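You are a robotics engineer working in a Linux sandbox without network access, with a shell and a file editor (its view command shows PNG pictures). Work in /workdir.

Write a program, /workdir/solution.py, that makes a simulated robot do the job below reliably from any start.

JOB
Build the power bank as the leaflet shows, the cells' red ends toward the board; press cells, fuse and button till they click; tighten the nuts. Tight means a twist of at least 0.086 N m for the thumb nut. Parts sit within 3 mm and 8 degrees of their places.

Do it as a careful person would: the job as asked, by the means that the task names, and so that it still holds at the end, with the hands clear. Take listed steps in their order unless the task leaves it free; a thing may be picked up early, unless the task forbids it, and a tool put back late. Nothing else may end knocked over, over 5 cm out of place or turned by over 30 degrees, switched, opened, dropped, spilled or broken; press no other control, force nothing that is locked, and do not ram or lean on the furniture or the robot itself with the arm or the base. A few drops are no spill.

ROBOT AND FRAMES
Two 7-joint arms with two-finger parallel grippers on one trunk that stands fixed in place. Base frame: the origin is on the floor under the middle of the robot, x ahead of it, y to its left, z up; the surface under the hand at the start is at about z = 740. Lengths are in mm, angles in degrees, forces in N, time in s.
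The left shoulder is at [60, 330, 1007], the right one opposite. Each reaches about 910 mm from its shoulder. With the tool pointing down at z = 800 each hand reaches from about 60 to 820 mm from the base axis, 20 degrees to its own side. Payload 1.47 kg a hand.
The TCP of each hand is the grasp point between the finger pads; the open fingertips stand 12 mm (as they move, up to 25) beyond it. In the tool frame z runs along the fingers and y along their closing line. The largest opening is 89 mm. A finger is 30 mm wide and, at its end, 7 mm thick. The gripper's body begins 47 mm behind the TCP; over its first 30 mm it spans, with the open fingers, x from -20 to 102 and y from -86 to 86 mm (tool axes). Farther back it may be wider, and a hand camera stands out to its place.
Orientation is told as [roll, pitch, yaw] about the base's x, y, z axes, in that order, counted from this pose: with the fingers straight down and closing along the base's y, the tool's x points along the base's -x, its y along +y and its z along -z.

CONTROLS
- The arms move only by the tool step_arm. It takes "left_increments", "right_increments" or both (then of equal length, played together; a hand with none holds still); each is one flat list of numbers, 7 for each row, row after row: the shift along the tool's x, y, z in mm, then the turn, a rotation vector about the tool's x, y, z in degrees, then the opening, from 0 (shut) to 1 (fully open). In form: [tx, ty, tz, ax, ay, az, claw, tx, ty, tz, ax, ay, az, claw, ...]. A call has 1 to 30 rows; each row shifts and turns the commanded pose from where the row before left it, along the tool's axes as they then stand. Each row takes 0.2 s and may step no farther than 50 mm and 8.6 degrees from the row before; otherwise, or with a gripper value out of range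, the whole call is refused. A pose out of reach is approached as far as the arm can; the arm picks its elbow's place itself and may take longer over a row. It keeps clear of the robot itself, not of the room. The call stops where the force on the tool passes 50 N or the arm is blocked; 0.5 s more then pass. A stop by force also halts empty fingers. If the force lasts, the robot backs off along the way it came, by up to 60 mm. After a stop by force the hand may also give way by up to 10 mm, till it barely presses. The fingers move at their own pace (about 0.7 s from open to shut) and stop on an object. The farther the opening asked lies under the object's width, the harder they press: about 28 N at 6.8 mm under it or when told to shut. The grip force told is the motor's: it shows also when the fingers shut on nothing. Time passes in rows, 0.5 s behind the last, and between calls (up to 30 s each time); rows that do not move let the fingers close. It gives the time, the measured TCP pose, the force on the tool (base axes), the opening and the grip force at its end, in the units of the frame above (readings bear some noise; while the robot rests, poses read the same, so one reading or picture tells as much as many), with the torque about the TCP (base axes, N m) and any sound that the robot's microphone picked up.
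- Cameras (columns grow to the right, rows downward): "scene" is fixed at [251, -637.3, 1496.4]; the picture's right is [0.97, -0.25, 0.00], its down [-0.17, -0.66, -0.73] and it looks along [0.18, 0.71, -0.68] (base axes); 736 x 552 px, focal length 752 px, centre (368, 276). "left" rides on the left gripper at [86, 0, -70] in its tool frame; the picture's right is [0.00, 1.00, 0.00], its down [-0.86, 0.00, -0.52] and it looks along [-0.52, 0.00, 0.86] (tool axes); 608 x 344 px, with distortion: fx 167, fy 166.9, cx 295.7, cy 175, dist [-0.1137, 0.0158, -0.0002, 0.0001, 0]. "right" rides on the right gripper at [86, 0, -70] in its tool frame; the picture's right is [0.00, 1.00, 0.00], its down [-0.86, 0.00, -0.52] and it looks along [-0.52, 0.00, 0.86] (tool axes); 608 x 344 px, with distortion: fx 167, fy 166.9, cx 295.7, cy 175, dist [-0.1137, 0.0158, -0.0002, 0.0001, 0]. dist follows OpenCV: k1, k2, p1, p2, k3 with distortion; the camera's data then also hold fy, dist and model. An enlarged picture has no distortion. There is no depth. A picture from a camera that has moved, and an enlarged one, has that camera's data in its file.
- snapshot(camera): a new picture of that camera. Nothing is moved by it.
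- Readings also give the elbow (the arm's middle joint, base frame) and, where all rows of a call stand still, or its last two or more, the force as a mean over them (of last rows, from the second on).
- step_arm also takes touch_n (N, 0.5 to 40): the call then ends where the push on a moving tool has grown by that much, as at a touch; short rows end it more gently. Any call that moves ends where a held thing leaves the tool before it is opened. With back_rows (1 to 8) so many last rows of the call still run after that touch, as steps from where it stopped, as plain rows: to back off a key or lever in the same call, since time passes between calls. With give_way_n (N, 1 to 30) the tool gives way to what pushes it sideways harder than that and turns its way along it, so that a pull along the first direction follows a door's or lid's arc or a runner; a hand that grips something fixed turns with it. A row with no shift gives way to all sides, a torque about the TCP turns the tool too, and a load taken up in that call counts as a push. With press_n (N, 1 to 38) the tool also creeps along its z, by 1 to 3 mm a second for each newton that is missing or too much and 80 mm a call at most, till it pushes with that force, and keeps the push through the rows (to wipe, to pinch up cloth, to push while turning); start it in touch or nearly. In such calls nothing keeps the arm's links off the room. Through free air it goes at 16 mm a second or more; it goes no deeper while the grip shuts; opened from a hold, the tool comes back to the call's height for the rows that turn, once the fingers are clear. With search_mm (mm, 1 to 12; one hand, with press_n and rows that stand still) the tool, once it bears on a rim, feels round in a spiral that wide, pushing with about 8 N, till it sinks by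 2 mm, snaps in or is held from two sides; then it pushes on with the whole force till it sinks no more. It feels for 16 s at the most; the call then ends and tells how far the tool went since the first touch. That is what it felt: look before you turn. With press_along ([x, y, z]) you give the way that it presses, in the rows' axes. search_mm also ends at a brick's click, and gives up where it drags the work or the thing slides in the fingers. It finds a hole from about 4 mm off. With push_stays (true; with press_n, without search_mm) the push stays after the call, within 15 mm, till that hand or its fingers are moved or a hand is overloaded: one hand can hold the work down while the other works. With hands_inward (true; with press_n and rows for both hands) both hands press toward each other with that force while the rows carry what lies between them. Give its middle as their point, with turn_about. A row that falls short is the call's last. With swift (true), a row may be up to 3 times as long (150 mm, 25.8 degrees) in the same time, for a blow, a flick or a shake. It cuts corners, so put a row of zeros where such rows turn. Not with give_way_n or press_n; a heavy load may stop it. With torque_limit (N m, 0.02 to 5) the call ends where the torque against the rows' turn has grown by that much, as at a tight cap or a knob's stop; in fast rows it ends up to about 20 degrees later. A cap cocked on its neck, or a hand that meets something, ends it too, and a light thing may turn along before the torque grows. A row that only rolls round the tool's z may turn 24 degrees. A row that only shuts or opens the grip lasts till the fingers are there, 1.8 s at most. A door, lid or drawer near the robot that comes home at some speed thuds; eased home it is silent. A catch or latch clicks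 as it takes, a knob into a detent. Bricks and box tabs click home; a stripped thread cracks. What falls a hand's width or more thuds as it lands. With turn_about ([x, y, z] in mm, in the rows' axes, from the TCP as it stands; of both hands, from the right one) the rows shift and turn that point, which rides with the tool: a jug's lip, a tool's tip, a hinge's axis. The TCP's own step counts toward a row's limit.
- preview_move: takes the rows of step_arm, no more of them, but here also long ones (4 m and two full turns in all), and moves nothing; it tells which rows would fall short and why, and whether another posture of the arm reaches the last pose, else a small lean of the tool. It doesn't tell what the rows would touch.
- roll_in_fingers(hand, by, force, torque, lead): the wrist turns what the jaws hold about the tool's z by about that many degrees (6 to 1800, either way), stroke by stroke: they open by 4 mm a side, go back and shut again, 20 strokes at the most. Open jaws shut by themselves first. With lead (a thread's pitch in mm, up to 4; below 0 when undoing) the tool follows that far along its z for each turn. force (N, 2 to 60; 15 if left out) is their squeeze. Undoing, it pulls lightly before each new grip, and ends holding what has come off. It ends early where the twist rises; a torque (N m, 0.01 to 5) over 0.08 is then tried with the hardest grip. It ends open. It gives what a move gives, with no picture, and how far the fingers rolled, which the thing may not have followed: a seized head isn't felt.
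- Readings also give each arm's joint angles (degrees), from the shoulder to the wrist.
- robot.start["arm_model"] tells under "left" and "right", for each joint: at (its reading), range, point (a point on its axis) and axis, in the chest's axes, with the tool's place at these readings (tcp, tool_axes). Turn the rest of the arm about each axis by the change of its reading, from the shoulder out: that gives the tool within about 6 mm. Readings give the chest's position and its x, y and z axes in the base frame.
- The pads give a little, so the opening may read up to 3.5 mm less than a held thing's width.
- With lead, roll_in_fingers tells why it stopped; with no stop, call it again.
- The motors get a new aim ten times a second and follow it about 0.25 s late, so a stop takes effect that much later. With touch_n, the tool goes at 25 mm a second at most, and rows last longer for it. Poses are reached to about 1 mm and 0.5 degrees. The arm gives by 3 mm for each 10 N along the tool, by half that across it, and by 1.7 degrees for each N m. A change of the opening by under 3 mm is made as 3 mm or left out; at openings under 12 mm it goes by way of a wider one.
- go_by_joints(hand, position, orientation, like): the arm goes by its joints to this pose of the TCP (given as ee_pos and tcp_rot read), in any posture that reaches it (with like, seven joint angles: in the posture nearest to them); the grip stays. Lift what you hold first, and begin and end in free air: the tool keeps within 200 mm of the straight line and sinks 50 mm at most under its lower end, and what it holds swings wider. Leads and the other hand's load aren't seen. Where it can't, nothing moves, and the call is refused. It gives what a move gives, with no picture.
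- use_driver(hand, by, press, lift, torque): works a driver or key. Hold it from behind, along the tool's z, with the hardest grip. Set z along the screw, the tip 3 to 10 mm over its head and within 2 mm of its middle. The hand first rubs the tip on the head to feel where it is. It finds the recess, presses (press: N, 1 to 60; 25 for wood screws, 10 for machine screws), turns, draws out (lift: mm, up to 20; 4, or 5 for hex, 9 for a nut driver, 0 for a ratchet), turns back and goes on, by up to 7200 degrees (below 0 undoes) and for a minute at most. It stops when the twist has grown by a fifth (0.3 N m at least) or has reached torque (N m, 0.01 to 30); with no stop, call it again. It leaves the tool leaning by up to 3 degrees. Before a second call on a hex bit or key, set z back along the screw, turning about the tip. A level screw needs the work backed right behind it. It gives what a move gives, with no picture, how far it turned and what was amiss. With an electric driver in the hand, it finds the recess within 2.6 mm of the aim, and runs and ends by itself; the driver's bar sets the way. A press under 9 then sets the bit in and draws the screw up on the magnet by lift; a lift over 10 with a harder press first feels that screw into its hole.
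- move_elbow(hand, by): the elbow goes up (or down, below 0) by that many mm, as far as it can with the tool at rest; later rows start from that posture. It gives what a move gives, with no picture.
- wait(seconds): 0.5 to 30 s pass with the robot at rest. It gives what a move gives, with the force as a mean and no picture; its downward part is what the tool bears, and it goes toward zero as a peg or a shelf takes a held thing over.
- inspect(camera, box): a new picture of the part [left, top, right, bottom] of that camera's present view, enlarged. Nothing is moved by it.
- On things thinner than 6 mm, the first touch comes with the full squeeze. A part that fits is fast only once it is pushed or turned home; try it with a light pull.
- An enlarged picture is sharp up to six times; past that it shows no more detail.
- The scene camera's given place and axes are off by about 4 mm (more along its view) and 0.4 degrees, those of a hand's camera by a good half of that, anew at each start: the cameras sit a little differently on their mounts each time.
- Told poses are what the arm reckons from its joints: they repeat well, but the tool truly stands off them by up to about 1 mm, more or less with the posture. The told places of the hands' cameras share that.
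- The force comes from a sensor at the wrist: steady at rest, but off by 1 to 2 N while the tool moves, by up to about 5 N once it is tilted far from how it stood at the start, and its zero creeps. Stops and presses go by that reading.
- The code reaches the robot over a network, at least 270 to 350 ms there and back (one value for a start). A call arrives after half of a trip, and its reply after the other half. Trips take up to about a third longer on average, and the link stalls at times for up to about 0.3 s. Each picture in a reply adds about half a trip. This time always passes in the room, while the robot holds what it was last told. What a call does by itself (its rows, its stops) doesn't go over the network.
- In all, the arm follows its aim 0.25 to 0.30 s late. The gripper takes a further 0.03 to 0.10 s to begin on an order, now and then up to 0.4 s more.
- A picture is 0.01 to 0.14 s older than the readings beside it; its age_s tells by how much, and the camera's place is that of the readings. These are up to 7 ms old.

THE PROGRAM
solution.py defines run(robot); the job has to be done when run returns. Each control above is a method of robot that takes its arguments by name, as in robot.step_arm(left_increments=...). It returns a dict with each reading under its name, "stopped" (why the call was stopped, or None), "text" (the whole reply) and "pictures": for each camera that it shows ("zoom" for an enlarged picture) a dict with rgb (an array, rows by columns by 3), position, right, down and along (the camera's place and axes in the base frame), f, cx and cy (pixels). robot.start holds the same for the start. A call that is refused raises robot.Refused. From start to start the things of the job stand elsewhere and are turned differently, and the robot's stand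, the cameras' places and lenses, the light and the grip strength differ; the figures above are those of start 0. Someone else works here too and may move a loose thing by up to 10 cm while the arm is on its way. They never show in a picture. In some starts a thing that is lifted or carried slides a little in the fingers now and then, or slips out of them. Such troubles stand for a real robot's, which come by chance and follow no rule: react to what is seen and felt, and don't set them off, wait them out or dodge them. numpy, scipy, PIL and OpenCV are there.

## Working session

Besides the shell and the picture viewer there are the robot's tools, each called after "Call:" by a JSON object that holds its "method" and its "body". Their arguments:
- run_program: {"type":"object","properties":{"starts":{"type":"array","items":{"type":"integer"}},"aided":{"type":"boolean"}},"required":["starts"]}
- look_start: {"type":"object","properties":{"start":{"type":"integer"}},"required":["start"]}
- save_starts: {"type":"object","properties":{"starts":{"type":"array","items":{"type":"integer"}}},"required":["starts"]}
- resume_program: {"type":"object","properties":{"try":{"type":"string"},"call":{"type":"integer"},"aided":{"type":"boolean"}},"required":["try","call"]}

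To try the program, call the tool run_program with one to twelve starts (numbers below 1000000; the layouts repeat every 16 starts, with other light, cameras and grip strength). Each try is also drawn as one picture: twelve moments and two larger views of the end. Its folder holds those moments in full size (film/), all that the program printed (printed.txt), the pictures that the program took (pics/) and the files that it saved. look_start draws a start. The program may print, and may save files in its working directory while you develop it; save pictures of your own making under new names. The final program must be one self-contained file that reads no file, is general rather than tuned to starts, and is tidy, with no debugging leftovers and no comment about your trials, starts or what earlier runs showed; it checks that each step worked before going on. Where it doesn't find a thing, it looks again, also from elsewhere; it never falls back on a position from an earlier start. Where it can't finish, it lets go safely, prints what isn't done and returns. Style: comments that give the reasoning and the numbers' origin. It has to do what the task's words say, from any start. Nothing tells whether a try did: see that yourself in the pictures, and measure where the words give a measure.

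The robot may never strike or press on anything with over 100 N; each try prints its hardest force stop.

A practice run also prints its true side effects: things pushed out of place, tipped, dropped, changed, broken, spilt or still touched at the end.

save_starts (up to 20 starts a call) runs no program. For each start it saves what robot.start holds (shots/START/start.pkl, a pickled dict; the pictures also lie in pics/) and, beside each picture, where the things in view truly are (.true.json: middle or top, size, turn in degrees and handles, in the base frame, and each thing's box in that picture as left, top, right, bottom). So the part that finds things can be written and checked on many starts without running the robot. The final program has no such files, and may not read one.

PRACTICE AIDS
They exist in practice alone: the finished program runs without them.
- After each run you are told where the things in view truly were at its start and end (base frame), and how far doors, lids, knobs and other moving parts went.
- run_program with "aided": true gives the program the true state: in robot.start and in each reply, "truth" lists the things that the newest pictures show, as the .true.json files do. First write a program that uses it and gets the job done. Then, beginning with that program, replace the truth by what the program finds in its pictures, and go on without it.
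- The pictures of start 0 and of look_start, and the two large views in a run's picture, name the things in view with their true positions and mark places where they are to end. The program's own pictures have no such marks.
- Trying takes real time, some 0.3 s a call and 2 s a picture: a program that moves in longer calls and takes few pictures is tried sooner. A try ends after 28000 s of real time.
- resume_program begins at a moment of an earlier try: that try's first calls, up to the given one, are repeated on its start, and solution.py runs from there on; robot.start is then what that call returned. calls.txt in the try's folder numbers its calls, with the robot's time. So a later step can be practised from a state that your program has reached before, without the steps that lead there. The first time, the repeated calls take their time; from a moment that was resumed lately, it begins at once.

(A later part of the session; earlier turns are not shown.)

```bash
cd /workdir && cat sol/05_kit.py sol/06_bench.py
```

```text
# ---------------------------------------------------------------- the kit and the leaflet

@dataclass
class Rest:
    """A way in which a part can lie: the axis that is up, the one along its length, and its size from above."""
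    up: np.ndarray
    along: np.ndarray
    length: float
    width: float
    round: bool = False
    ground: str = "table"  # what it most likely lies on

    def axes(self, yaw):
        return turn(z=yaw) @ frame(self.along, self.up).T


@dataclass
class Grip:
    """A way to hold a part: to seat it, to turn it upright by way of the other hand, or just to shift it."""
    use: str
    up: np.ndarray      # the part's axis that points at the hand
    across: np.ndarray  # the one along which the fingers close
    width: float
    middles: tuple      # where the fingers' middle may lie along across x up, the best first
    tips: tuple         # where their tips may lie along up, the best first
    then: "Grip" = None  # how the other hand takes over a part that is turned
    aside: float = 0.0  # where the middle of the width lies along across
    cost: float = 0.0   # for being less sure than others

    def holds(self):
        """The tool's poses in the part's frame, each with a cost."""
        side = np.cross(self.across, self.up)
        for middle in self.middles:
            for rank, tip in enumerate(self.tips):
                place = middle * side + (tip + fingertip(self.width)) * self.up + self.aside * self.across
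                for x in (side, -side):
                    if self.then is None or x @ self.then.up < 0:  # the other hand comes from the side without a camera
                        cost = self.cost + (abs(middle) - abs(self.middles[0])) / 20 + rank * 0.3
                        yield pose(place, frame(x, -self.up)), cost


@dataclass(eq=False)
class Kind:
    name: str
    model: Model
    tint: str
    rests: list
    grips: list
    turns: int          # how many turns about z leave it the same
    slack: float        # a part that stops higher than this over its seat has missed its guides
    forces: tuple = ()  # pushes to try, one after the other, till it clicks
    axis: np.ndarray = None  # if it is round about one
    stand: float = 0.0       # how high over the table its stand holds it upright

    def shown(self, T):
        """The model of what can be seen of it when it is left to itself at T."""
        return SLOTTED_PLATE if self.model is PLATE and T[2, 2] > 0.9 else self.model

    def symmetries(self):
        return [at(yaw=360 * i / self.turns) for i in range(self.turns)]

    def upright(self, T):
        """A lying round part looks the same however it is rolled: the roll that its rests and grips reckon with."""
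        if self.axis is None or abs(T[2, :3] @ self.axis) > 0.7:
            return T
        along = T[:3, :3] @ self.axis
        return pose(T[:3, 3], frame(along, UP - along[2] * along) @ frame(self.axis, X if self.axis[2] else UP).T)

    def level(self, T):
        """The nearest pose in which it lies flat."""
        T = self.upright(T)
        up = T[:3, np.abs(T[2, :3]).argmax()]
        return pose(T[:3, 3], swivel(up * np.sign(up[2]), UP) @ T[:3, :3])

    def foot(self, T):
        return carry(T, self.model.corners)[:, 2].min()


def swivel(a, b):
    """The least rotation that takes direction a to b."""
    normal = np.cross(a, b)
    return turn(*unit(normal) * np.degrees(np.arctan2(np.linalg.norm(normal), a @ b)))


def both_ways(*distances):
    return (0, *distances, *(-d for d in distances))


def plate_kind(tip):
    seat = Grip("seat", UP, Y, 3.1, (0,), (tip,))
    return Kind("contact plate", PLATE, "green", [Rest(UP, X, 49, 5, ground="wood"), Rest(Y, X, 49, 24)],
                [seat, Grip("turn", Y, X, 49, (-11,), (-0.8,), seat), Grip("shift", Y, X, 49, both_ways(10, 20), (-0.8,)),
                 Grip("shift", Y, UP, 24, both_ways(10, 20, 30), (-0.8,))], 2, 3.0, stand=3.0)


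# A finger is 30 mm wide. To be turned, a part is held so that it sticks out beside the fingers
# by 5 to 9 mm, and the other hand takes it 1.5 mm less deep than that. A round part that has
# fallen upside down is turned twice: first onto its side, then upright.
PLATES = plate_kind(5.5)
END_PLATE = plate_kind(8.5)  # the fingers don't fit between the case's corner posts, so they stay over its rim
CELLS = Kind("cell", CELL, "blue", [Rest(UP, X, 60, 18)],
             [Grip("seat", UP, Y, CELL_D, both_ways(6, 12), (-2.8, -1.4)),
              Grip("shift", UP, Y, CELL_D, (18, -18, 26, -26), (-2.8, -1.4)),
              Grip("shift", UP, X, 64.8, both_ways(10), (-3, 0))], 1, 4.0, (14, 22, 30, 36), X)
CLAMPS = Kind("cell clamp", CLAMP, "grey", [Rest(UP, X, 49, 14), Rest(Y, X, 49, 7.4)],
              [Grip("seat", UP, Y, 14, both_ways(5), (-2.2,)),
               Grip("shift", UP, Y, 14, both_ways(12, 20, 26), (-2.2, 0)),
               Grip("shift", UP, X, 49, both_ways(8, 15), (-2.2, 0)),
               # It is so long that the other hand fits between the fingers that hold its ends.
               Grip("turn", Y, X, 49, (-11,), (-3, 1), Grip("seat", UP, Y, 14, (0,), (-2.2,))),
               Grip("shift", Y, UP, 7.4, both_ways(12, 20, 26), (-3, 1))], 2, 2.5)
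BOARDS = Kind("circuit board", BOARD, "green", [Rest(UP, X, 46, 46)],
              [Grip("seat", UP, X, 16, (4,), (5.5,)),  # by the switch, clear of the fuse's holder
               Grip("shift", UP, X, 16, (12, 18), (5.5,)), Grip("shift", UP, Y, 30, both_ways(8, 14), (5.5,), aside=7),
               Grip("shift", UP, X, 21.7, (-24, -28), (5.5,), aside=1)], 1, 2.0)
FUSE_SEAT = Grip("seat", UP, X, 19, (11,), (0.5,))  # the fingers stand aside, clear of the case's wall
FUSES = Kind("fuse", FUSE, "orange", [Rest(Y, X, 19, 11)],
             [FUSE_SEAT, Grip("turn", Y, X, 19, (-16,), (-1.8,), FUSE_SEAT),
              Grip("shift", Y, X, 19, both_ways(8, 14), (-1.8,)), Grip("shift", Y, X, 19, both_ways(8, 14), (0,), cost=2),
              # Askew by more than this, the pads meet its blades and flick it away.
              *(Grip("shift", Y, turn(y=angle) @ X, 20.7, both_ways(8), (-1.8,), cost=1.2) for angle in (-15, 15))],
             2, 8.0, (22, 28, 34))
CAP_SEAT = Grip("seat", UP, Y, 13, (0,), (1,))
CAPS = Kind("button cap", CAP, "red", [Rest(X, UP, 16, 13), Rest(UP, X, 13, 13, True)],
            [CAP_SEAT, Grip("shift", UP, Y, 13, both_ways(6, 11), (1,)),
             Grip("turn", X, Y, 13, (15.5,), (-4, -2), CAP_SEAT), Grip("shift", X, Y, 13, both_ways(8, 15), (-4, -2)),
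             Grip("shift", X, UP, 16, both_ways(8, 14), (-4, 1)),
             Grip("turn", -UP, Y, 13, (13.5,), (-4, 0), Grip("shift", X, UP, 16, (0,), (2.8,))),
             Grip("shift", -UP, Y, 13, both_ways(6), (-4, 1))], 24, 2.8, (10, 16, 24), UP)
COVERS = Kind("cover", COVER, "clear", [Rest(UP, X, 224, 56)],
              [Grip("seat", UP, Y, 56, both_ways(15, 30), (-1.5,))], 1, 2.5, stand=14.0)
NUTS = Kind("thumb nut", NUT, "brass", [Rest(UP, X, 16, 16, True), Rest(X, UP, 11, 16)],
            [Grip("seat", UP, Y, 15.8, (0,), (-2.5, 0)), Grip("shift", UP, Y, 15.8, (6, -6, 11, -11), (-2.5, 2)),
             Grip("turn", X, Y, 15.8, (14.8,), (-4.5, -2), Grip("shift", UP, Y, 15.8, (0,), (1.6,))),
             Grip("shift", X, Y, 15.8, both_ways(8, 14), (-4.5, -2)), Grip("shift", X, UP, 11, both_ways(8, 14), (-4.5, 0)),
             Grip("turn", -UP, Y, 15.8, (13.5,), (-4,), Grip("shift", X, UP, 11, (0,), (2.8,))),
             Grip("shift", -UP, Y, 15.8, both_ways(6), (-4, -1))], 24, 5.2, axis=UP)  # its thread starts 4 mm over its seat

BOARD_SEAT = at(0, BOARD_Y, BOARD_Z + 1, -90)
# The fuse's holder lies outside of the pegs that bear the board. So under a push the board tips about the line
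# along two pegs' shoulders (this frame's y axis), till a corner meets the floor.
BOARD_HINGE, BOARD_TIP = at(11.6, -76.2, BOARD_Z, -25.9), 11
COVER_TOP = RIM + 5
STUD = Model([rod(0, 0, 4, (COVER_TOP - 3, STUD_TOP), "brass", rounding=(0, 1))], 0.5)


@dataclass(eq=False)
class Step:
    kind: Kind
    seat: np.ndarray        # the part's pose in the case
    lowest_tip: float = 0.0  # where the fingers must let it drop, how far down they may go
    widest: float = np.inf   # how far from the case's middle line the fingers may stand without meeting its wall
    inset: float = 0.0       # how far toward the case's -x the shut fingers push on it, to clear the wall


# The leaflet's order. It leaves free whether the fuse or the cap comes first.
STEPS = [*(Step(PLATES, at(0, y, FLOOR + 12)) for y in PLATE_Y[:2]),
         Step(END_PLATE, at(0, PLATE_Y[2], FLOOR + 12), RIM + 0.3),
         *(Step(CELLS, at(x, y, FLOOR + CELL_D / 2, -90), RIM + 0.5, inset=x / 6) for y in BAY_Y for x in BAY_X),
         *(Step(CLAMPS, at(0, y, CELL_TOP + 3.7)) for y in BAY_Y),
         Step(BOARDS, BOARD_SEAT),
         Step(FUSES, BOARD_SEAT @ at(0.8, 16.8, 8.8 + 5.2), widest=12, inset=3),
         Step(CAPS, BOARD_SEAT @ at(0, 0, 13 + 8)),
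         Step(COVERS, at(0, 0, RIM + 2.5, -90)),
         *(Step(NUTS, at(x, y, COVER_TOP + 5.5)) for x, y in STUDS)]


# ---------------------------------------------------------------- finding and measuring parts

def sightings(kind, views, low, high, table_z, step, least):
    """Places that look like such a part from above, best first: (score, pose, rest)."""
    found = []
    for rest in kind.rests:
        heights = kind.model.corners @ rest.up
        plan = Plan(views, low, high, table_z + 0.75 * np.ptp(heights), step, kind.tint)
        pattern = blot(kind.tint, rest.ground, rest.length, rest.width, rest.round)
        for score, point, yaw in plan.match(pattern, least, max(12, rest.length / 2)):
            found.append((score, pose((*point[:2], table_z - heights.min()), rest.axes(yaw)), rest))
    return sorted(found, key=lambda f: -f[0])


def on_sight_line(T, view, rises):
    return [pose(view.slide(T[:3, 3], T[2, 3] + rise), T[:3, :3]) for rise in rises]


def recognise(kind, T, rest, views):
    """Fits a sighting in the first of the views, trying each way round and each height that it might lie at."""
    model, options, views = kind.shown(T), [], [view.bare() for view in views]
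    spin = 0 if rest.round else 12 if rest.length < 100 else 3
    along = frame(T[:3, :3] @ rest.along, UP)
    # The plan tells the direction of a long part only, and never which end is which.
    for yaw in [0] if rest.round else range(0, 360, 180 if rest.length > 1.6 * rest.width else 90 if rest.length > 20 else 30):
        guess = pose(T[:3, 3], turn(z=yaw) @ T[:3, :3])
        for reach, step, width, some in ((6, 1.5, 1.5, views[:1]), (3, 1, 1.0, views[:1]), (2, 0.7, 0.8, views)):
            guess, _ = search(model, around(guess, (reach + rest.length / 25, reach, 0, 0, 0, spin * reach / 6),
                                            (step, step, 1, 1, 1, max(spin, 1) * step / 6), along), some, width)
            rises = np.arange(0, 52, 1.5) + T[2, 3] - guess[2, 3]
            guess, score = search(model, on_sight_line(guess, views[0], rises), views, width)
        options.append((score, guess))
    return max(options, key=lambda o: o[0])[1]


def measure(kind, T, views, table_z):
    """Fits a part that lies near T, flat or leaning on something, in views from several places."""
    model, views = kind.shown(T), [view for view in views if view.inside(view.project(T[:3, 3]), 15)] or views
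    tilts = [0 if abs(T[2, i]) > 0.7 or (kind.axis is not None and kind.axis[i]) else 27 for i in range(3)]
    leaning, _ = search(model, around(T, (0, 0, 0, *tilts), (1, 1, 1, 4.5, 4.5, 4.5), T[:3, :3]), views, 1.2)
    leaning, _ = search(model, around(leaning, (2, 2, 3, *np.sign(tilts) * 3), (1, 1, 1, 3, 3, 3), T[:3, :3]), views, 0.8)
    leaning = refine(model, leaning, views, (2, 2, 2, 4, 4, 4))
    flat = refine(model, kind.level(T), views, (2, 2, 2, 0.1, 0.1, 4))
    fits = [(leaning.match - 0.08, leaning), (flat.match, flat)]
    # Most likely it lies on the table, whose height was felt, or on its stand.
    sink = kind.foot(flat.pose) - table_z - (kind.stand if T[2, 2] > 0.9 else 0)
    if abs(sink) < 10:
        lying, = on_sight_line(flat.pose, views[0], [-sink])
        lying, _ = search(model, around(lying, (1.5, 1.5, 0, 0, 0, 0), (0.5,) * 6), views, 0.6)
        lying = refine(model, lying, views, (2, 2, 0.25, 0.1, 0.1, 4))
        fits.append((lying.match + 0.1, lying))
    fit = max(fits, key=lambda f: f[0])[1]
    way_round = {CAPS: hole_down, NUTS: collar_down, COVERS: hole_ahead}.get(kind)
    fit.pose = kind.upright(way_round(fit.pose, views) if way_round else fit.pose)
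    return fit


def parts_near(kind, point, views, table_z):
    """Fits of what looks like such a part in any of the views, the likeliest and nearest first."""
    reach, step = (130, 2) if kind is COVERS else (85, 1)
    found = [(score - span(T[:3, 3], point) / 100, T, rest, view) for view in views
             for score, T, rest in sightings(kind, [view], point[:2] - reach, point[:2] + reach, table_z, step, 0.35)[:6]]
    found.sort(key=lambda f: -f[0])
    for _ in range(4):
        same = [span(f[1][:3, 3], found[0][1][:3, 3]) < 10 for f in found]
        rivals = {id(rest): (T, rest, view) for (_, T, rest, view), near in zip(found[::-1], same[::-1]) if near}
        found = [f for f, near in zip(found, same) if not near]
        fits = [measure(kind, recognise(kind, T, rest, sorted(views, key=lambda v: v is not view)), views, table_z)
                for T, rest, view in rivals.values()]
        if fits:
            yield max(fits, key=lambda fit: fit.match)


def near_seat(kind, seat, views, table_z):
    """The fit of a part that may stand in this seat, though not yet home."""
    half = kind.slack / 2
    T, _ = search(kind.shown(seat), around(raised(seat, half), (2, 2, half + 1, 0, 0, 0), (0.7,) * 6), views, 0.8)
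    return measure(kind, T, views, table_z)


def hole_down(T, views):
    """The cap's pose with its hole at -z. Only that dark spot tells its ends apart."""
    facing = [T[:3, 2] @ unit(view.camera[:3, 3] - T[:3, 3]) for view in views]
    best = np.abs(facing).argmax()
    end, view = np.sign(facing[best]), views[best]
    if abs(facing[best]) < 0.25:
        return T
    spot, face = (np.median(sample(view.rgb[..., 0], view.project(carry(T, rod(0, 0, d, (0, 0)).corners(8 * end)))))
                  for d in (2, 8))
    note("cap end", facing, spot, face)  # dev
    return T if (spot < 0.8 * face) == (end < 0) else T @ pose(axes=turn(x=180))


def collar_down(T, views):
    """A standing nut's pose with its collar at -z. Upside down, its hole's rim lies on the collar, 1.8 mm over
    the wide face, and so a slanting view shows it off that face's middle."""
    if abs(T[2, 2]) < 0.7:
        return T
    upright, over = sorted((T, T @ at(z=1.8) @ pose(axes=turn(x=180))), key=lambda P: -P[2, 2])
    view = min(views, key=lambda v: unit(v.camera[:3, 3] - T[:3, 3])[2])
    body, _ = search(NUT_BODY, around(upright, (1.5, 1.5, 0, 0, 0, 0), (0.3,) * 6), [view], 0.5)
    body = refine(NUT_BODY, body, [view], (1, 1, 0.01, 0.01, 0.01, 0.01), windows=(0.6, 0.4, 0.3)).pose

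    def rim_contrast(rise):
        outside, inside = (sample(view.rgb[..., 0], view.project(carry(body, rod(0, 0, d, (0, 0)).corners(5.5 + rise))))
                           for d in (5.6, 3.7))
        return np.log((outside + 5) / (inside + 5)).mean()

    rise = max(np.arange(-1.5, 3.6, 0.25), key=rim_contrast)
    note("collar", rise)  # dev
    return over if rise > 1.1 else upright


def hole_ahead(T, views):
    """The cover's pose with the button's hole at +x: there its tint is missing in every view."""
    def tinted(P):
        ring = carry(P, rod(-BOARD_Y, 0, 8, (0, 0)).corners(0))
        return max(sample(view.tint("clear"), view.project(ring)).mean() for view in views)
    return min((T, T @ at(yaw=180)), key=tinted)


def spill(kind, T, views, tint):
    """How much of this colour lies just outside of the part's outline, on each of its sides."""
    outlines = [Outline(kind.shown(T), T, view) for view in views]
    sides = np.concatenate([o.sides for o in outlines])
    outside = np.concatenate([sample(o.view.tint(tint), o.uv + 2 * o.scale * o.normal) for o in outlines])
    return [outside[sides == side].mean() for side in range(6) if (sides == side).sum() >= 5] or [1.0]


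def over_case(case, point, margin=0):
    return bool((np.abs(carry(inverse(case), point)[:2]) < np.add((28, 112), margin)).all())


def genuine(kind, fit, views, table_z, built):
    """Whether a fit is the loose part itself, and not a piece of something else of its colour."""
    T = fit.pose
    if fit.match < 0.35 or colour_share(kind, T, views) < 0.4:
        return False
    if any(model.contains(carry(inverse(P) @ T, kind.model.points * 0.7)).mean() > 0.12 for model, P in built):
        return False
    if over_case(built[0][1], T[:3, 3], 10):  # all else that is there is known, but may share the part's colour
        return fit.match > 0.45 and kind.foot(T) > table_z + JIG_TOP - 2
    if max(spill(kind, T, views, kind.tint)) > 0.5:
        return False
    if kind is CLAMPS:  # the bars of the cover's stand look alike through the cover
        return min(spill(kind, T, views, "clear")) < 0.5 or kind.foot(T) > table_z + COVERS.stand
    if kind.model is PLATE and fit.match < 0.65:  # a piece of the circuit board looks like a plate
        board = next(parts_near(BOARDS, T[:3, 3], views, table_z), None)
        return board is None or board.match < 0.35 or span(board.pose[:3, 3], T[:3, 3]) > 30
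    return True


def colour_share(kind, T, views):
    """How much of the part's outline is filled with its colour, in the view with the least glare."""
    masks = [silhouette(kind.model, T, view) for view in views]
    return max(float(view.tint(kind.tint)[mask].sum()) / max(mask.sum(), 1) for view, mask in zip(views, masks))


# ---------------------------------------------------------------- the bench

def square(middle, half):
    return np.array(middle) + [(x, y, 0) for x in (-half, half) for y in (-half, half)]


class Bench:
    """What views from high up tell: the table's edges, the leaflet's foot, free places and likely parts."""
    LOW, HIGH = (160, -400), (860, 400)  # all that the arms reach in front of the robot

    def __init__(self, views):
        self.views, self.leads = views, {}
        self.plan = plan = Plan(views, self.LOW, self.HIGH, TABLE_Z, 2)
        table = cv2.medianBlur((plan.layer("table") > 0.5).astype(np.uint8), 3)
        self.room = cv2.distanceTransform(table, cv2.DIST_L2, 3) * plan.step
        count, labels, stats, _ = cv2.connectedComponentsWithStats((self.room > 6).astype(np.uint8))
        if count < 2:
            raise Stuck("the table is not in view")
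        areas = stats[1:, cv2.CC_STAT_AREA]
        wide = np.isin(labels, 1 + np.flatnonzero(areas > 0.1 * areas.max())).astype(np.uint8)
        self.top = cv2.fillConvexPoly(np.zeros(table.shape, np.float32), cv2.convexHull(cv2.findNonZero(wide)), 1)
        self.last_x = self.LOW[0] + plan.step * (len(table) - table[::-1].argmax(0))  # where the table is last seen

    def case_guess(self):
        """The case is the long grey thing on a wooden jig."""
        pattern = [Patch("grey", 1, 216, 50), Patch("grey", -1, 224, 56, border=8), Patch("wood", 0.5, 224, 56, border=6)]
        found = Plan(self.views, self.LOW, self.HIGH, TABLE_Z + 20, 3).match(pattern, 0.9, 250)
        return at(*found[0][1][:2], TABLE_Z, found[0][2] - 90) if found else None

    def leaflet_foot(self, case):
        ys = self.LOW[1] + self.plan.step * np.arange(len(self.last_x))
        return np.percentile(self.last_x[np.abs(ys - case[1, 3]) < 200], 10)

    def on_table(self, points):
        return self.plan.read(self.top, points) > 0.5

    def leads_for(self, kind, leaflet_x):
        """Where such parts seem to lie, the leaflet's pictures aside. The list is kept, so that a lead is followed once."""
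        if kind.name not in self.leads:
            found, least = [], 0.25 if kind.tint == "green" else 0.45  # under glare, dark green looks much like the table
            for _, T, _ in sightings(kind, self.views, self.LOW, self.HIGH, TABLE_Z, 2, least):
                point = T[:3, 3]
                if point[0] < leaflet_x - 5 and self.on_table(square(point, 8)).any() and all(span(point, p) > 15 for p in found):
                    found.append(point)
            if kind.model is PLATE:  # they share their colour with the circuit board
                found.sort(key=lambda p: any(span(p, board) < 38 for board in self.leads_for(BOARDS, leaflet_x)[:1]))
            self.leads[kind.name] = found
        return self.leads[kind.name]


class Relief:
    """How high things stand round a part, told from their colours in a view from above."""
    HEIGHTS = {"table": 0, "wood": 7.2, "black": 8, "brass": 12, "orange": 12, "red": 20, "blue": 20, "clear": 20, "green": 28}
    UNKNOWN = 40

    def __init__(self, view, kind, T, bench, table_z, built, slots):
        self.plan = plan = Plan([view], T[:2, 3] - 90, T[:2, 3] + 90, table_z, 1)
        shares = np.array([plan.layer(t) for t in self.HEIGHTS] + [np.full(plan.known.shape, 0.4)])
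        heights = np.array([*self.HEIGHTS.values(), self.UNKNOWN], np.float32)[shares.argmax(0)]
        places = np.stack(np.meshgrid(*(np.arange(n) + low for n, low in zip(heights.shape, plan.low)), indexing="ij"), -1)
        for slot in slots:  # the plates' rack is thicker than the jig and the tray
            heights[(shares.argmax(0) == 1) & (np.linalg.norm(places - slot[:2], axis=-1) < 45)] = 12
        heights[~bench.on_table(places) | ~plan.known] = 0
        itself = cv2.dilate(silhouette(kind.model, T, view).astype(np.uint8), np.ones((5, 5), np.uint8))
        heights[sample(itself, plan.pixels[0]) > 0] = 0
        heights = cv2.morphologyEx(heights, cv2.MORPH_OPEN, np.ones((3, 3), np.uint8))  # blended colours along edges
        broad = cv2.morphologyEx(heights, cv2.MORPH_OPEN, np.ones((9, 9), np.uint8))
        heights[(heights == self.UNKNOWN) & (broad < self.UNKNOWN)] = 12  # screw heads and highlights
        # The power bank is known better from its models than from its colours.
        solids = [carry(P, np.vstack([s.corners(s.bottom), s.corners(s.top)])) for model, P in built for s in model.solids]
        for corners in sorted(solids, key=lambda c: c[:, 2].max()):
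            hull = cv2.convexHull(np.round((corners[:, :2] - plan.low)[:, ::-1] * 16).astype(np.int32))
            cv2.fillConvexPoly(heights, hull, float(corners[:, 2].max() - table_z), shift=4)
        self.heights = heights + table_z
        self.distances = cv2.distanceTransform(((heights < 1) & bench.on_table(places)).astype(np.uint8), cv2.DIST_L2, 3)

    def room(self, point):
        """How far the nearest thing is from this place."""
        return float(self.plan.read(self.distances, point[None])[0])

    def buried(self, points):
        """Which of these points lie under the surface of something."""
        rows, columns = np.clip(np.round(points[:, :2] - self.plan.low).astype(int), 0, len(self.heights) - 2).T
        heights = self.heights[rows, columns]
        return (heights > points[:, 2]) & (heights > self.plan.z + 1)


@cache
def finger_soles(width, opening, margin):
    """Points, 1.5 mm apart, on the undersides of the fingers and on the way that they close along."""
    points, inner = [], width / 2 + 1
    for rise, thickness in ((0, 7.5), (4, 9.5), (8, 12), (13, 16), (30, 40)):
        outer = opening / 2 + thickness + margin
        ys = np.linspace(inner, outer, int((outer - inner) / 1.5) + 2)
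        points += [(x, side * y, fingertip(width) - rise)
                   for x in np.linspace(-15 - margin, 15 + margin, 21) for y in ys for side in (-1, 1)]
        inner = outer
    return np.array(points)
```

```bash
cd /workdir && sed -n 1,350p sol/07_job.py
```

```text
# ---------------------------------------------------------------- the job

# The outermost points of the gripper and its camera, in the tool's frame.
HAND = np.array([(x, side * y, z) for x, y, z in ((108, 28, -47), (20, 86, -47), (-20, 86, -47), (15, 22, 25), (-15, 22, 25))
                 for side in (-1, 1)], float)


@dataclass
class Grasp:
    cost: float
    arm: Arm
    grip: Grip
    tool: np.ndarray
    opening: float
    part: np.ndarray  # the part's pose, out of its symmetric ones, that the grip refers to
    blocked: bool = False  # a finger is likely to land on something


def squared(pose_in_hand, grip):
    """A part's pose between the pads once they have centred and aligned it."""
    across = pose_in_hand[:3, :3] @ grip.across
    return pose(pose_in_hand[:3, 3] * [1, 0, 1], swivel(across, Y * np.sign(across[1])) @ pose_in_hand[:3, :3])


class Job:
    def __init__(self, robot):
        self.arms = [Arm(robot, "right"), Arm(robot, "left")]
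        self.robot, self.done, self.surveys = robot, [], 0
        self.bench, self.leaflet_x = None, np.inf
        self.hints = []   # places to look at first for the present step's part
        self.failed = []  # grasps on it that came to nothing
        self.drags = 0    # how often it was dragged
        self.laid = []    # places where parts were set down
        self.slots = []   # places where plates stood in their rack
        self.fast = set()  # steps whose part needs no more pushing or turning

    def other(self, arm):
        return self.arms[arm is self.arms[0]]

    def intrusion(self, T):
        """How far the hand comes too near to the leaflet, which leans back by 31 degrees from its foot."""
        points = carry(T, HAND)
        return max(0.0, (points[:, 0] - (self.leaflet_x - 8 + 0.55 * (points[:, 2] - TABLE_Z))).max())

    def strain(self, arm, T):
        return np.inf if self.intrusion(T) else arm.strain(T)

    def go(self, arm, goal, opening=None):
        self.other(arm).park()
        arm.travel(goal, opening)

    def built(self, arm, but=None):
        """The models of what has been put together so far, with their poses."""
        things = [(CASE, arm.case)] + [(step.kind.model, arm.case @ step.seat) for step in self.done]
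        return [thing for thing in things if thing[0] is not but]

    # ------------------------------------------------------------ getting to know the place

    def survey(self):
        """Maps the bench from high up. Glare, shadows and the seam between the two hands' views can each hide
        a part, so each map is made from another place."""
        (x, y), views = ((500, 0), (400, 55), (590, -55))[self.surveys % 3], []
        self.surveys += 1
        for arm in self.arms:
            arm.rise()
        for arm in sorted(self.arms, key=lambda a: a.parked):
            arm.travel(tool_at(x, y + 200 * arm.side, 1040, 90 * arm.side), OPEN)
        for arm in self.arms:
            seam = y * arm.side
            own = [arm.eye.look([(a, b * arm.side, TABLE_Z) for a in xs for b in ys])
                   for xs in ((160, 520), (500, 860)) for ys in ((seam - 10, 200), (190, 400))]
            if arm.eye.table_colour is None:
                arm.eye.table_colour = table_colour(own)
            views += own
        self.bench = Bench(views)

    def find_kit(self):
        for _ in range(3):
            self.survey()
            case = self.bench.case_guess()
            if case is not None:
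                self.leaflet_x = self.bench.leaflet_foot(case)
                note("case", case[:3, 3], "leaflet", self.leaflet_x)  # dev
                with suppress(Setback):
                    for arm in self.arms:
                        case = self.calibrate(arm, case)
                    return
        raise Stuck("the case was not found")

    def calibrate(self, arm, case):
        """Corrects the arm's camera from four sides of the case, and feels how high the case's rim is."""
        views = []
        for roll, height in ((-120, 165), (-40, 95), (40, 165), (120, 95))[::1 if arm.joints[6] < 0 else -1]:
            heading = bearing(case[:3, 3] - arm.shoulder)
            self.go(arm, tool_at(*case[:2, 3], TABLE_Z + height, heading + arm.side * (roll + 180)), OPEN)
            views.append(arm.eye.look(square(carry(case, (0, 0, 20)), 60)))
        fits = [[find_case(case @ at(yaw=yaw), view, rough=True) for view in views] for yaw in (0, 180)]
        fits = max(fits, key=lambda both: sum(fit.match for fit in both))  # which end is the board's
        middle = np.median([fit.pose[:3, 3] for fit in fits], 0)
        case = at(*middle[:2], TABLE_Z, bearing(sum(fit.pose[:3, 0] for fit in fits)))
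        case = calibrate(arm.eye, views, fits, case)
        fits = [find_case(case, view) for view in views]
        if np.median([fit.match for fit in fits]) < 0.45:
            raise Setback("the case could not be made out")
        note("cal fits", [round(f.match, 2) for f in fits], case[:3, 3], bearing(case[:3, 0]))  # dev
        rim = carry(case, (-26.5, 24, RIM + fingertip(0)))
        touch = min((tool_at(*rim, bearing(case[:3, 0]) + yaw) for yaw in (0, 180)), key=arm.strain)
        arm.travel(arm.above(touch), 0)
        if not arm.feel(raised(touch, -5), 11):
            raise Setback("the case is not where it was seen")
        arm.table_z = TABLE_Z + arm.tool[2, 3] - rim[2]
        arm.rise()
        arm.case = calibrate(arm.eye, views, fits, raised(case, arm.table_z - case[2, 3]))
        note("calibrated", arm.hand, arm.table_z, six(arm.eye.correction), six(arm.case))  # dev
        return case

    # ------------------------------------------------------------ finding a part and a way to grip it

    def look_down(self, kind, point, arms):
        """Two views: one from straight above, for the room round a part, and one from aside, for depth and free of glare."""
        height, half = (190, 125) if kind is COVERS else (115, 62)
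        options = []
        for arm, yaw, short in product(arms, range(0, 360, 15), (0, 40, 80)):
            over = tool_at(*point[:2], TABLE_Z + height, yaw)
            T = at(*(-short * unit(arm.wrist(over) * [1, 1, 0]))) @ over @ at(x=-86)  # the camera rides 86 mm aside
            cost = self.strain(arm, T) + 0.3 * arm.parked + 3 * arm.shortfall(over).any() + short / 20
            for rank, aside in enumerate((at(x=86), at(30, 85), at(30, -85))):
                options.append((cost + self.strain(arm, T @ aside) + 0.2 * ((rank - self.surveys + 1) % 3), arm, T, aside))
        cost, arm, T, aside = min(options, key=lambda o: o[0])
        views = []
        for goal in (T, T @ aside) if cost < np.inf else ():
            self.go(arm, goal, OPEN)
            views.append(arm.eye.look(square((*point[:2], TABLE_Z), half)))
        return arm, views

    def spot(self, step, point, arms):
        """Looks for a loose part near the point; gives the arm that saw it, its pose and the views, or None."""
        kind = step.kind
        arm, views = self.look_down(kind, point, arms)
        built, seat = self.built(arm), arm.case @ step.seat
        seen = [view.behind(built) for view in views]
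        fits = parts_near(kind, point, seen, arm.table_z)
        if seen and span(point, seat[:3, 3]) < 25:
            fits = sorted([near_seat(kind, seat, seen, arm.table_z), *fits],
                          key=lambda fit: span(fit.pose[:3, 3], point) / 100 - fit.match)
        for fit in fits:
            for view in seen: note("spot", kind.name, six(fit.pose), fit.match, view=view, fits=[(kind.shown(fit.pose), fit.pose)])  # dev
            around_it = built[:1] if kind is FUSES and self.seat_under(arm, kind, fit.pose) else built  # its holder is solid here
            if fit.pose[0, 3] < self.leaflet_x - 5 and genuine(kind, fit, seen, arm.table_z, around_it):
                return arm, fit.pose, views
        return None

    def locate(self, step):
        """Follows the hints and then the map's leads; when they run out, maps the bench anew."""
        case, last = self.arms[0].case, None
        for fresh in range(4):
            if fresh:
                self.survey()
            leads = self.bench.leads_for(step.kind, self.leaflet_x)
            leads.sort(key=lambda p: over_case(case, p, 6))
            if last is not None and leads:  # most likely it is the one nearest to where it was missed
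                leads.insert(0, leads.pop(int(np.argmin([span(p, last) for p in leads[:4]]))))
            if last is not None and over_case(case, last, 20):  # the map shows little of what has fallen in there
                self.hints = [last]
            if fresh == 1 and step.kind.model is PLATE:  # nor of a thin plate in the shade of its rack
                self.hints = self.slots[-1:] + self.hints
            for _ in range(len(self.hints) + min(len(leads), 5)):
                point = self.hints.pop() if self.hints else leads.pop(0)
                found = self.spot(step, point, self.arms)
                if found and span(found[1][:3, 3], point) > 35:  # the views show too little of what is round it
                    found = self.spot(step, found[1][:3, 3], self.arms) or found
                if found:
                    leads[:] = [p for p in leads if span(p, found[1][:3, 3]) > 15]
                    return found
                last = point if last is None else last
                if not fresh:
                    break
        raise Stuck(f"no {step.kind.name} was found")

    def seat_strain(self, arm, step, hold):
        """The least strain with which a part that is held so goes into its seat, and its turn there."""
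        tools = [(step.seat @ S @ hold, S) for S in step.kind.symmetries()]
        return min(((self.strain(arm, arm.case @ T) if abs(T[0, 3]) < step.widest else np.inf, S) for T, S in tools),
                   key=lambda o: o[0])

    def grasps(self, step, T, arms):
        """All grasps that the arms can do on a part at T, with their costs, obstacles aside."""
        kind = step.kind
        for grip in kind.grips:
            parts = [T @ S for S in kind.symmetries()]
            upward = [P[2, :3] @ grip.up for P in parts]
            parts = [P for P, up in zip(parts, upward) if up > max(0.75, max(upward) - 1e-3 - (1 - max(upward)) * (grip.up[2] > 0))]
            for arm in arms if parts else []:
                for hold, cost in grip.holds():
                    if grip.use == "seat":
                        cost += self.seat_strain(arm, step, hold)[0]
                    elif grip.then and grip.then.use == "seat":
                        cost += min(self.seat_strain(self.other(arm), step, h)[0] for h, _ in grip.then.holds())
                    # Any grip will do to shift a part to where a better one can be had.
                    use = "shift" if cost == np.inf else grip.use
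                    cost = (0.5 if cost == np.inf else cost) + 4 * (use == "shift")
                    for P in parts:
                        tool, lean = self.leaning(arm, P, hold, grip.width)
                        total = cost + self.strain(arm, tool) + lean
                        if total < np.inf and (use == "shift" or not lean):
                            yield Grasp(total, arm, replace(grip, use=use), tool, 0, P)

    def leaning(self, arm, part, hold, width):
        """The tool's pose, and a cost. Out of an upright tool's range, or near the leaflet, it leans about the part:
        straight back, or better about the closing line, which keeps both pads level."""
        tool, tip = part @ hold, fingertip(width)
        shift = arm.shortfall(tool) - 2 * self.intrusion(tool) * X  # the wrist gives way twice as far as the hand
        pivot = at(x=np.clip(inverse(hold)[0, 3], -13, 13), z=tip)
        corners = [(x, y, tip) for x in (-15, 15) for y in (-width / 2 - 10, width / 2 + 10)]
        options = [(tool, 0.0)]
        for way in (unit(shift), tool[:3, 0] * np.sign(tool[:3, 0] @ shift)) if shift.any() else ():
            least = np.degrees(shift @ shift / (way @ shift + 1e-9) / (WRIST + tip))
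            for angle in np.arange(min(least, 25) + 0.5, 24, 2):
                leant = nudged(tool @ pivot, np.array([0, 0, 0, *(angle * unit(np.cross(UP, way)))])) @ inverse(pivot)
                leant = raised(leant, max(0.0, arm.table_z + 0.2 - carry(leant, corners)[:, 2].min()))
                if self.strain(arm, leant) < np.inf:
                    lost, askew = (leant @ pivot - tool @ pivot)[2, 3], np.degrees(abs(leant[2, 1] - tool[2, 1]))
                    options.append((leant, 0.1 + angle / 20 + lost + askew / 2))
                    break
        return min(options, key=lambda o: self.strain(arm, o[0]) + o[1])

    def plan(self, step, T, relief, arms, present):
        """The best grasp that leaves the fingers clear of what lies round the part."""
        best = None
        for grasp in sorted(self.grasps(step, T, arms), key=lambda g: g.cost):
            if best and grasp.cost > best.cost:
                break
            grasp.cost += 0.6 * (grasp.arm is not present)
            # What stopped the fingers once will do so wherever they come down on the same ground.
            tried = [old.opening for old in self.failed if abs(old.tool[:3, 0] @ grasp.tool[:3, 0]) > 0.97
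                     and (np.abs(carry(inverse(old.tool), grasp.tool[:3, 3])[:2]) < (14, 5)).all()]
            for gap, tight in ((4.5, 0), (2.8, 0.4), (1.6, 1.0)):
                opening = max(grasp.grip.width + 2 * gap, 12.5)  # narrower openings are reached by way of a wide one
                hits, near = (relief.buried(carry(grasp.tool, finger_soles(grasp.grip.width, opening, margin))).sum()
                              for margin in (0, 2))
                cost = grasp.cost + tight + min(near, 20) / 25 + (5 + hits / 10 if hits > 3 else hits / 2)
                cost += sum(6 if opening > old - 1 else 2 for old in tried)  # narrower fingers may yet get by
                if best is None or cost < best.cost:
                    best = replace(grasp, cost=cost, opening=opening, blocked=hits > 3 or bool(tried))
        if best is None:
            raise Setback("it lies so that no hand can take it")
        note("plan", best.arm.hand, best.grip.use, best.cost, best.opening, best.tool[:3, 3], tool_yaw(best.tool), relief=(relief, best))  # dev
        return best

    def relief(self, arm, kind, T, views):
        return Relief(views[0], kind, T, self.bench, arm.table_z, self.built(arm), self.slots)

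    def aim_at(self, step, grasp, arm, T, views):
        """Brings the grasp's hand over the part that this arm saw at T. Gives the grasp anew, measured from there."""
        def best_grasp():
            return self.plan(step, T, self.relief(arm, kind, T, views), [arm], arm)

        kind = step.kind
        if grasp.arm is not arm:
            arm, T, views = self.spot(step, T[:3, 3], [grasp.arm]) or (grasp.arm, T, views)
            grasp = best_grasp()
        for _ in range(3):
            hover = self.hover(arm, grasp.tool)
            self.go(arm, hover, grasp.opening)
            views = views[:2] + [arm.eye.look(np.vstack([carry(T, kind.model.corners), square(T[:3, 3], 30)]))]
            seen = [view.behind(self.built(arm)) for view in views]
            if seen[-1].hidden(carry(T, kind.model.points)).mean() > 0.6:  # behind the case's wall
                break
            T = measure(kind, T, seen, arm.table_z).pose
            # The told poses differ a little from posture to posture, and the part may just have been moved:
            # so the last view has the last word.
            fit = refine(kind.shown(T), T, seen[-1:], (1, 1, 0.05, 0.05, 0.05, 0.3))
            note("measure", six(T), six(fit.pose), fit.match, colour_share(kind, fit.pose, seen[-1:]), view=seen[-1], fits=[(kind.shown(T), fit.pose)])  # dev
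            if fit.match < 0.25 or (fit.match < 0.6 and colour_share(kind, fit.pose, seen[-1:]) < 0.3):
                raise Setback("it is no longer where it was")
            T = fit.pose
            grasp = best_grasp()
            off = inverse(hover) @ self.hover(arm, grasp.tool)
            if span(off[:3, 3], (0, 0)) < 13 and np.linalg.norm(rotation_vector(off[:3, :3])) < 32:
                break
        return grasp

    @staticmethod
    def hover(arm, tool):
        return backed(tool, max(CARRY_Z - arm.lowest(tool), 35) / -tool[2, 2])

    # ------------------------------------------------------------ handling a part

    def take(self, kind, grasp):
        arm = grasp.arm
        if abs(grasp.opening - arm.asked) > 0.1:
            arm.grip(OPEN if abs(grasp.opening - arm.asked) < 3.2 and grasp.opening > 60 else grasp.opening + 8)
            arm.grip(grasp.opening)
        way = arm.left(grasp.tool)
        arm.follow(between(arm.aim, backed(grasp.tool, way - 4), 10))
        # The edge of a lying plate is so low that the fingers ride over it unless they rest on the table.
        deeper = 2.5 * (kind.model is PLATE and grasp.grip.up is Y)
        left = arm.feel(backed(grasp.tool, -deeper), 4 + deeper)
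        self.failed.append(grasp)
        if left > 1.8 + deeper:
            raise Setback("the fingers met something on the way down")
        if left and not deeper:
            arm.move(backed(arm.tool, 1.0))
        self.close(arm, kind, grasp.grip, grasp.part)
        self.failed.pop()
        arm.move(self.hover(arm, arm.aim), 20)

    @staticmethod
    def close(arm, kind, grip, T):
        arm.grip(0)
        # The pads give a little, and a part that is only shifted may turn between them.
        if not grip.width - min(7 if grip.use == "shift" else 3.5, grip.width / 2) < arm.opening < grip.width + 2:
            arm.grip(max(grip.width, arm.opening) + 9)
            raise Setback("the fingers did not close on it as they should")
        arm.held = Held(kind.model, squared(inverse(arm.aim) @ T, grip))

    def set_down(self, arm, step):
        """Lays the held part on a free place, turned so that a hand can go on with it from there."""
        kind, plan = step.kind, self.bench.plan
        flat = kind.level(pose(arm.aim[:3, 3], swivel(arm.aim[:3, 2], -UP) @ arm.aim[:3, :3]) @ arm.held.pose)
        flat[2, 3] += arm.table_z - kind.foot(flat)
        places = np.array([plan.place(*index) for index in np.argwhere(self.bench.room[::5, ::5] > 22) * 5])
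        half = max(np.ptp(kind.model.corners[:, 0]) / 2 - 8, 0)
        used = sum(np.linalg.norm(places - place, axis=1) < 50 for place in self.laid[-3:])  # the map doesn't show those
        options = []
        for yaw in range(0, 360, 20):
            along = half * (turn(z=yaw) @ flat[:3, 0])
            room = np.min([plan.read(self.bench.room, places + t * along) for t in (-1, 0, 1)], 0)
            merit = np.minimum(room, 45) - np.hypot(places[:, 0] - 430, places[:, 1]) / 20 - 100 * used
            options += [(merit[i], pose((*places[i, :2], flat[2, 3]), turn(z=yaw) @ flat[:3, :3])) for i in merit.argsort()[-12:]]
        places = [T for _, T in sorted(options, key=lambda o: -o[0]) if self.strain(arm, T @ inverse(arm.held.pose)) < 1]
        if not places:
            raise Stuck(f"there is no free place for the {kind.name}")
        T = next((T for T in places if any(g.grip.use != "shift" and g.cost < 1.5 for g in self.grasps(step, T, self.arms))),
                 places[0])
        tool = T @ inverse(arm.held.pose)
        note("set down", six(T))  # dev
        self.go(arm, self.hover(arm, tool))
        arm.feel(backed(tool, -3), 12)
        arm.grip(max(arm.opening + 8, 12.5))
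        arm.move(self.hover(arm, arm.aim), 20)
        self.hints = [T[:3, 3]]
        self.laid.append(T[:3, 3])

    def drag(self, arm, step, T, relief):
        """Where a flat part leaves no room for both fingers, their shut tips press on it and draw it to a place
        and a turn at which it can be gripped. Tells whether there was a way."""
        def hits(points, path):
            return max(0, relief.buried(np.vstack([carry(P, points) for P in path])).sum() - 3)
```

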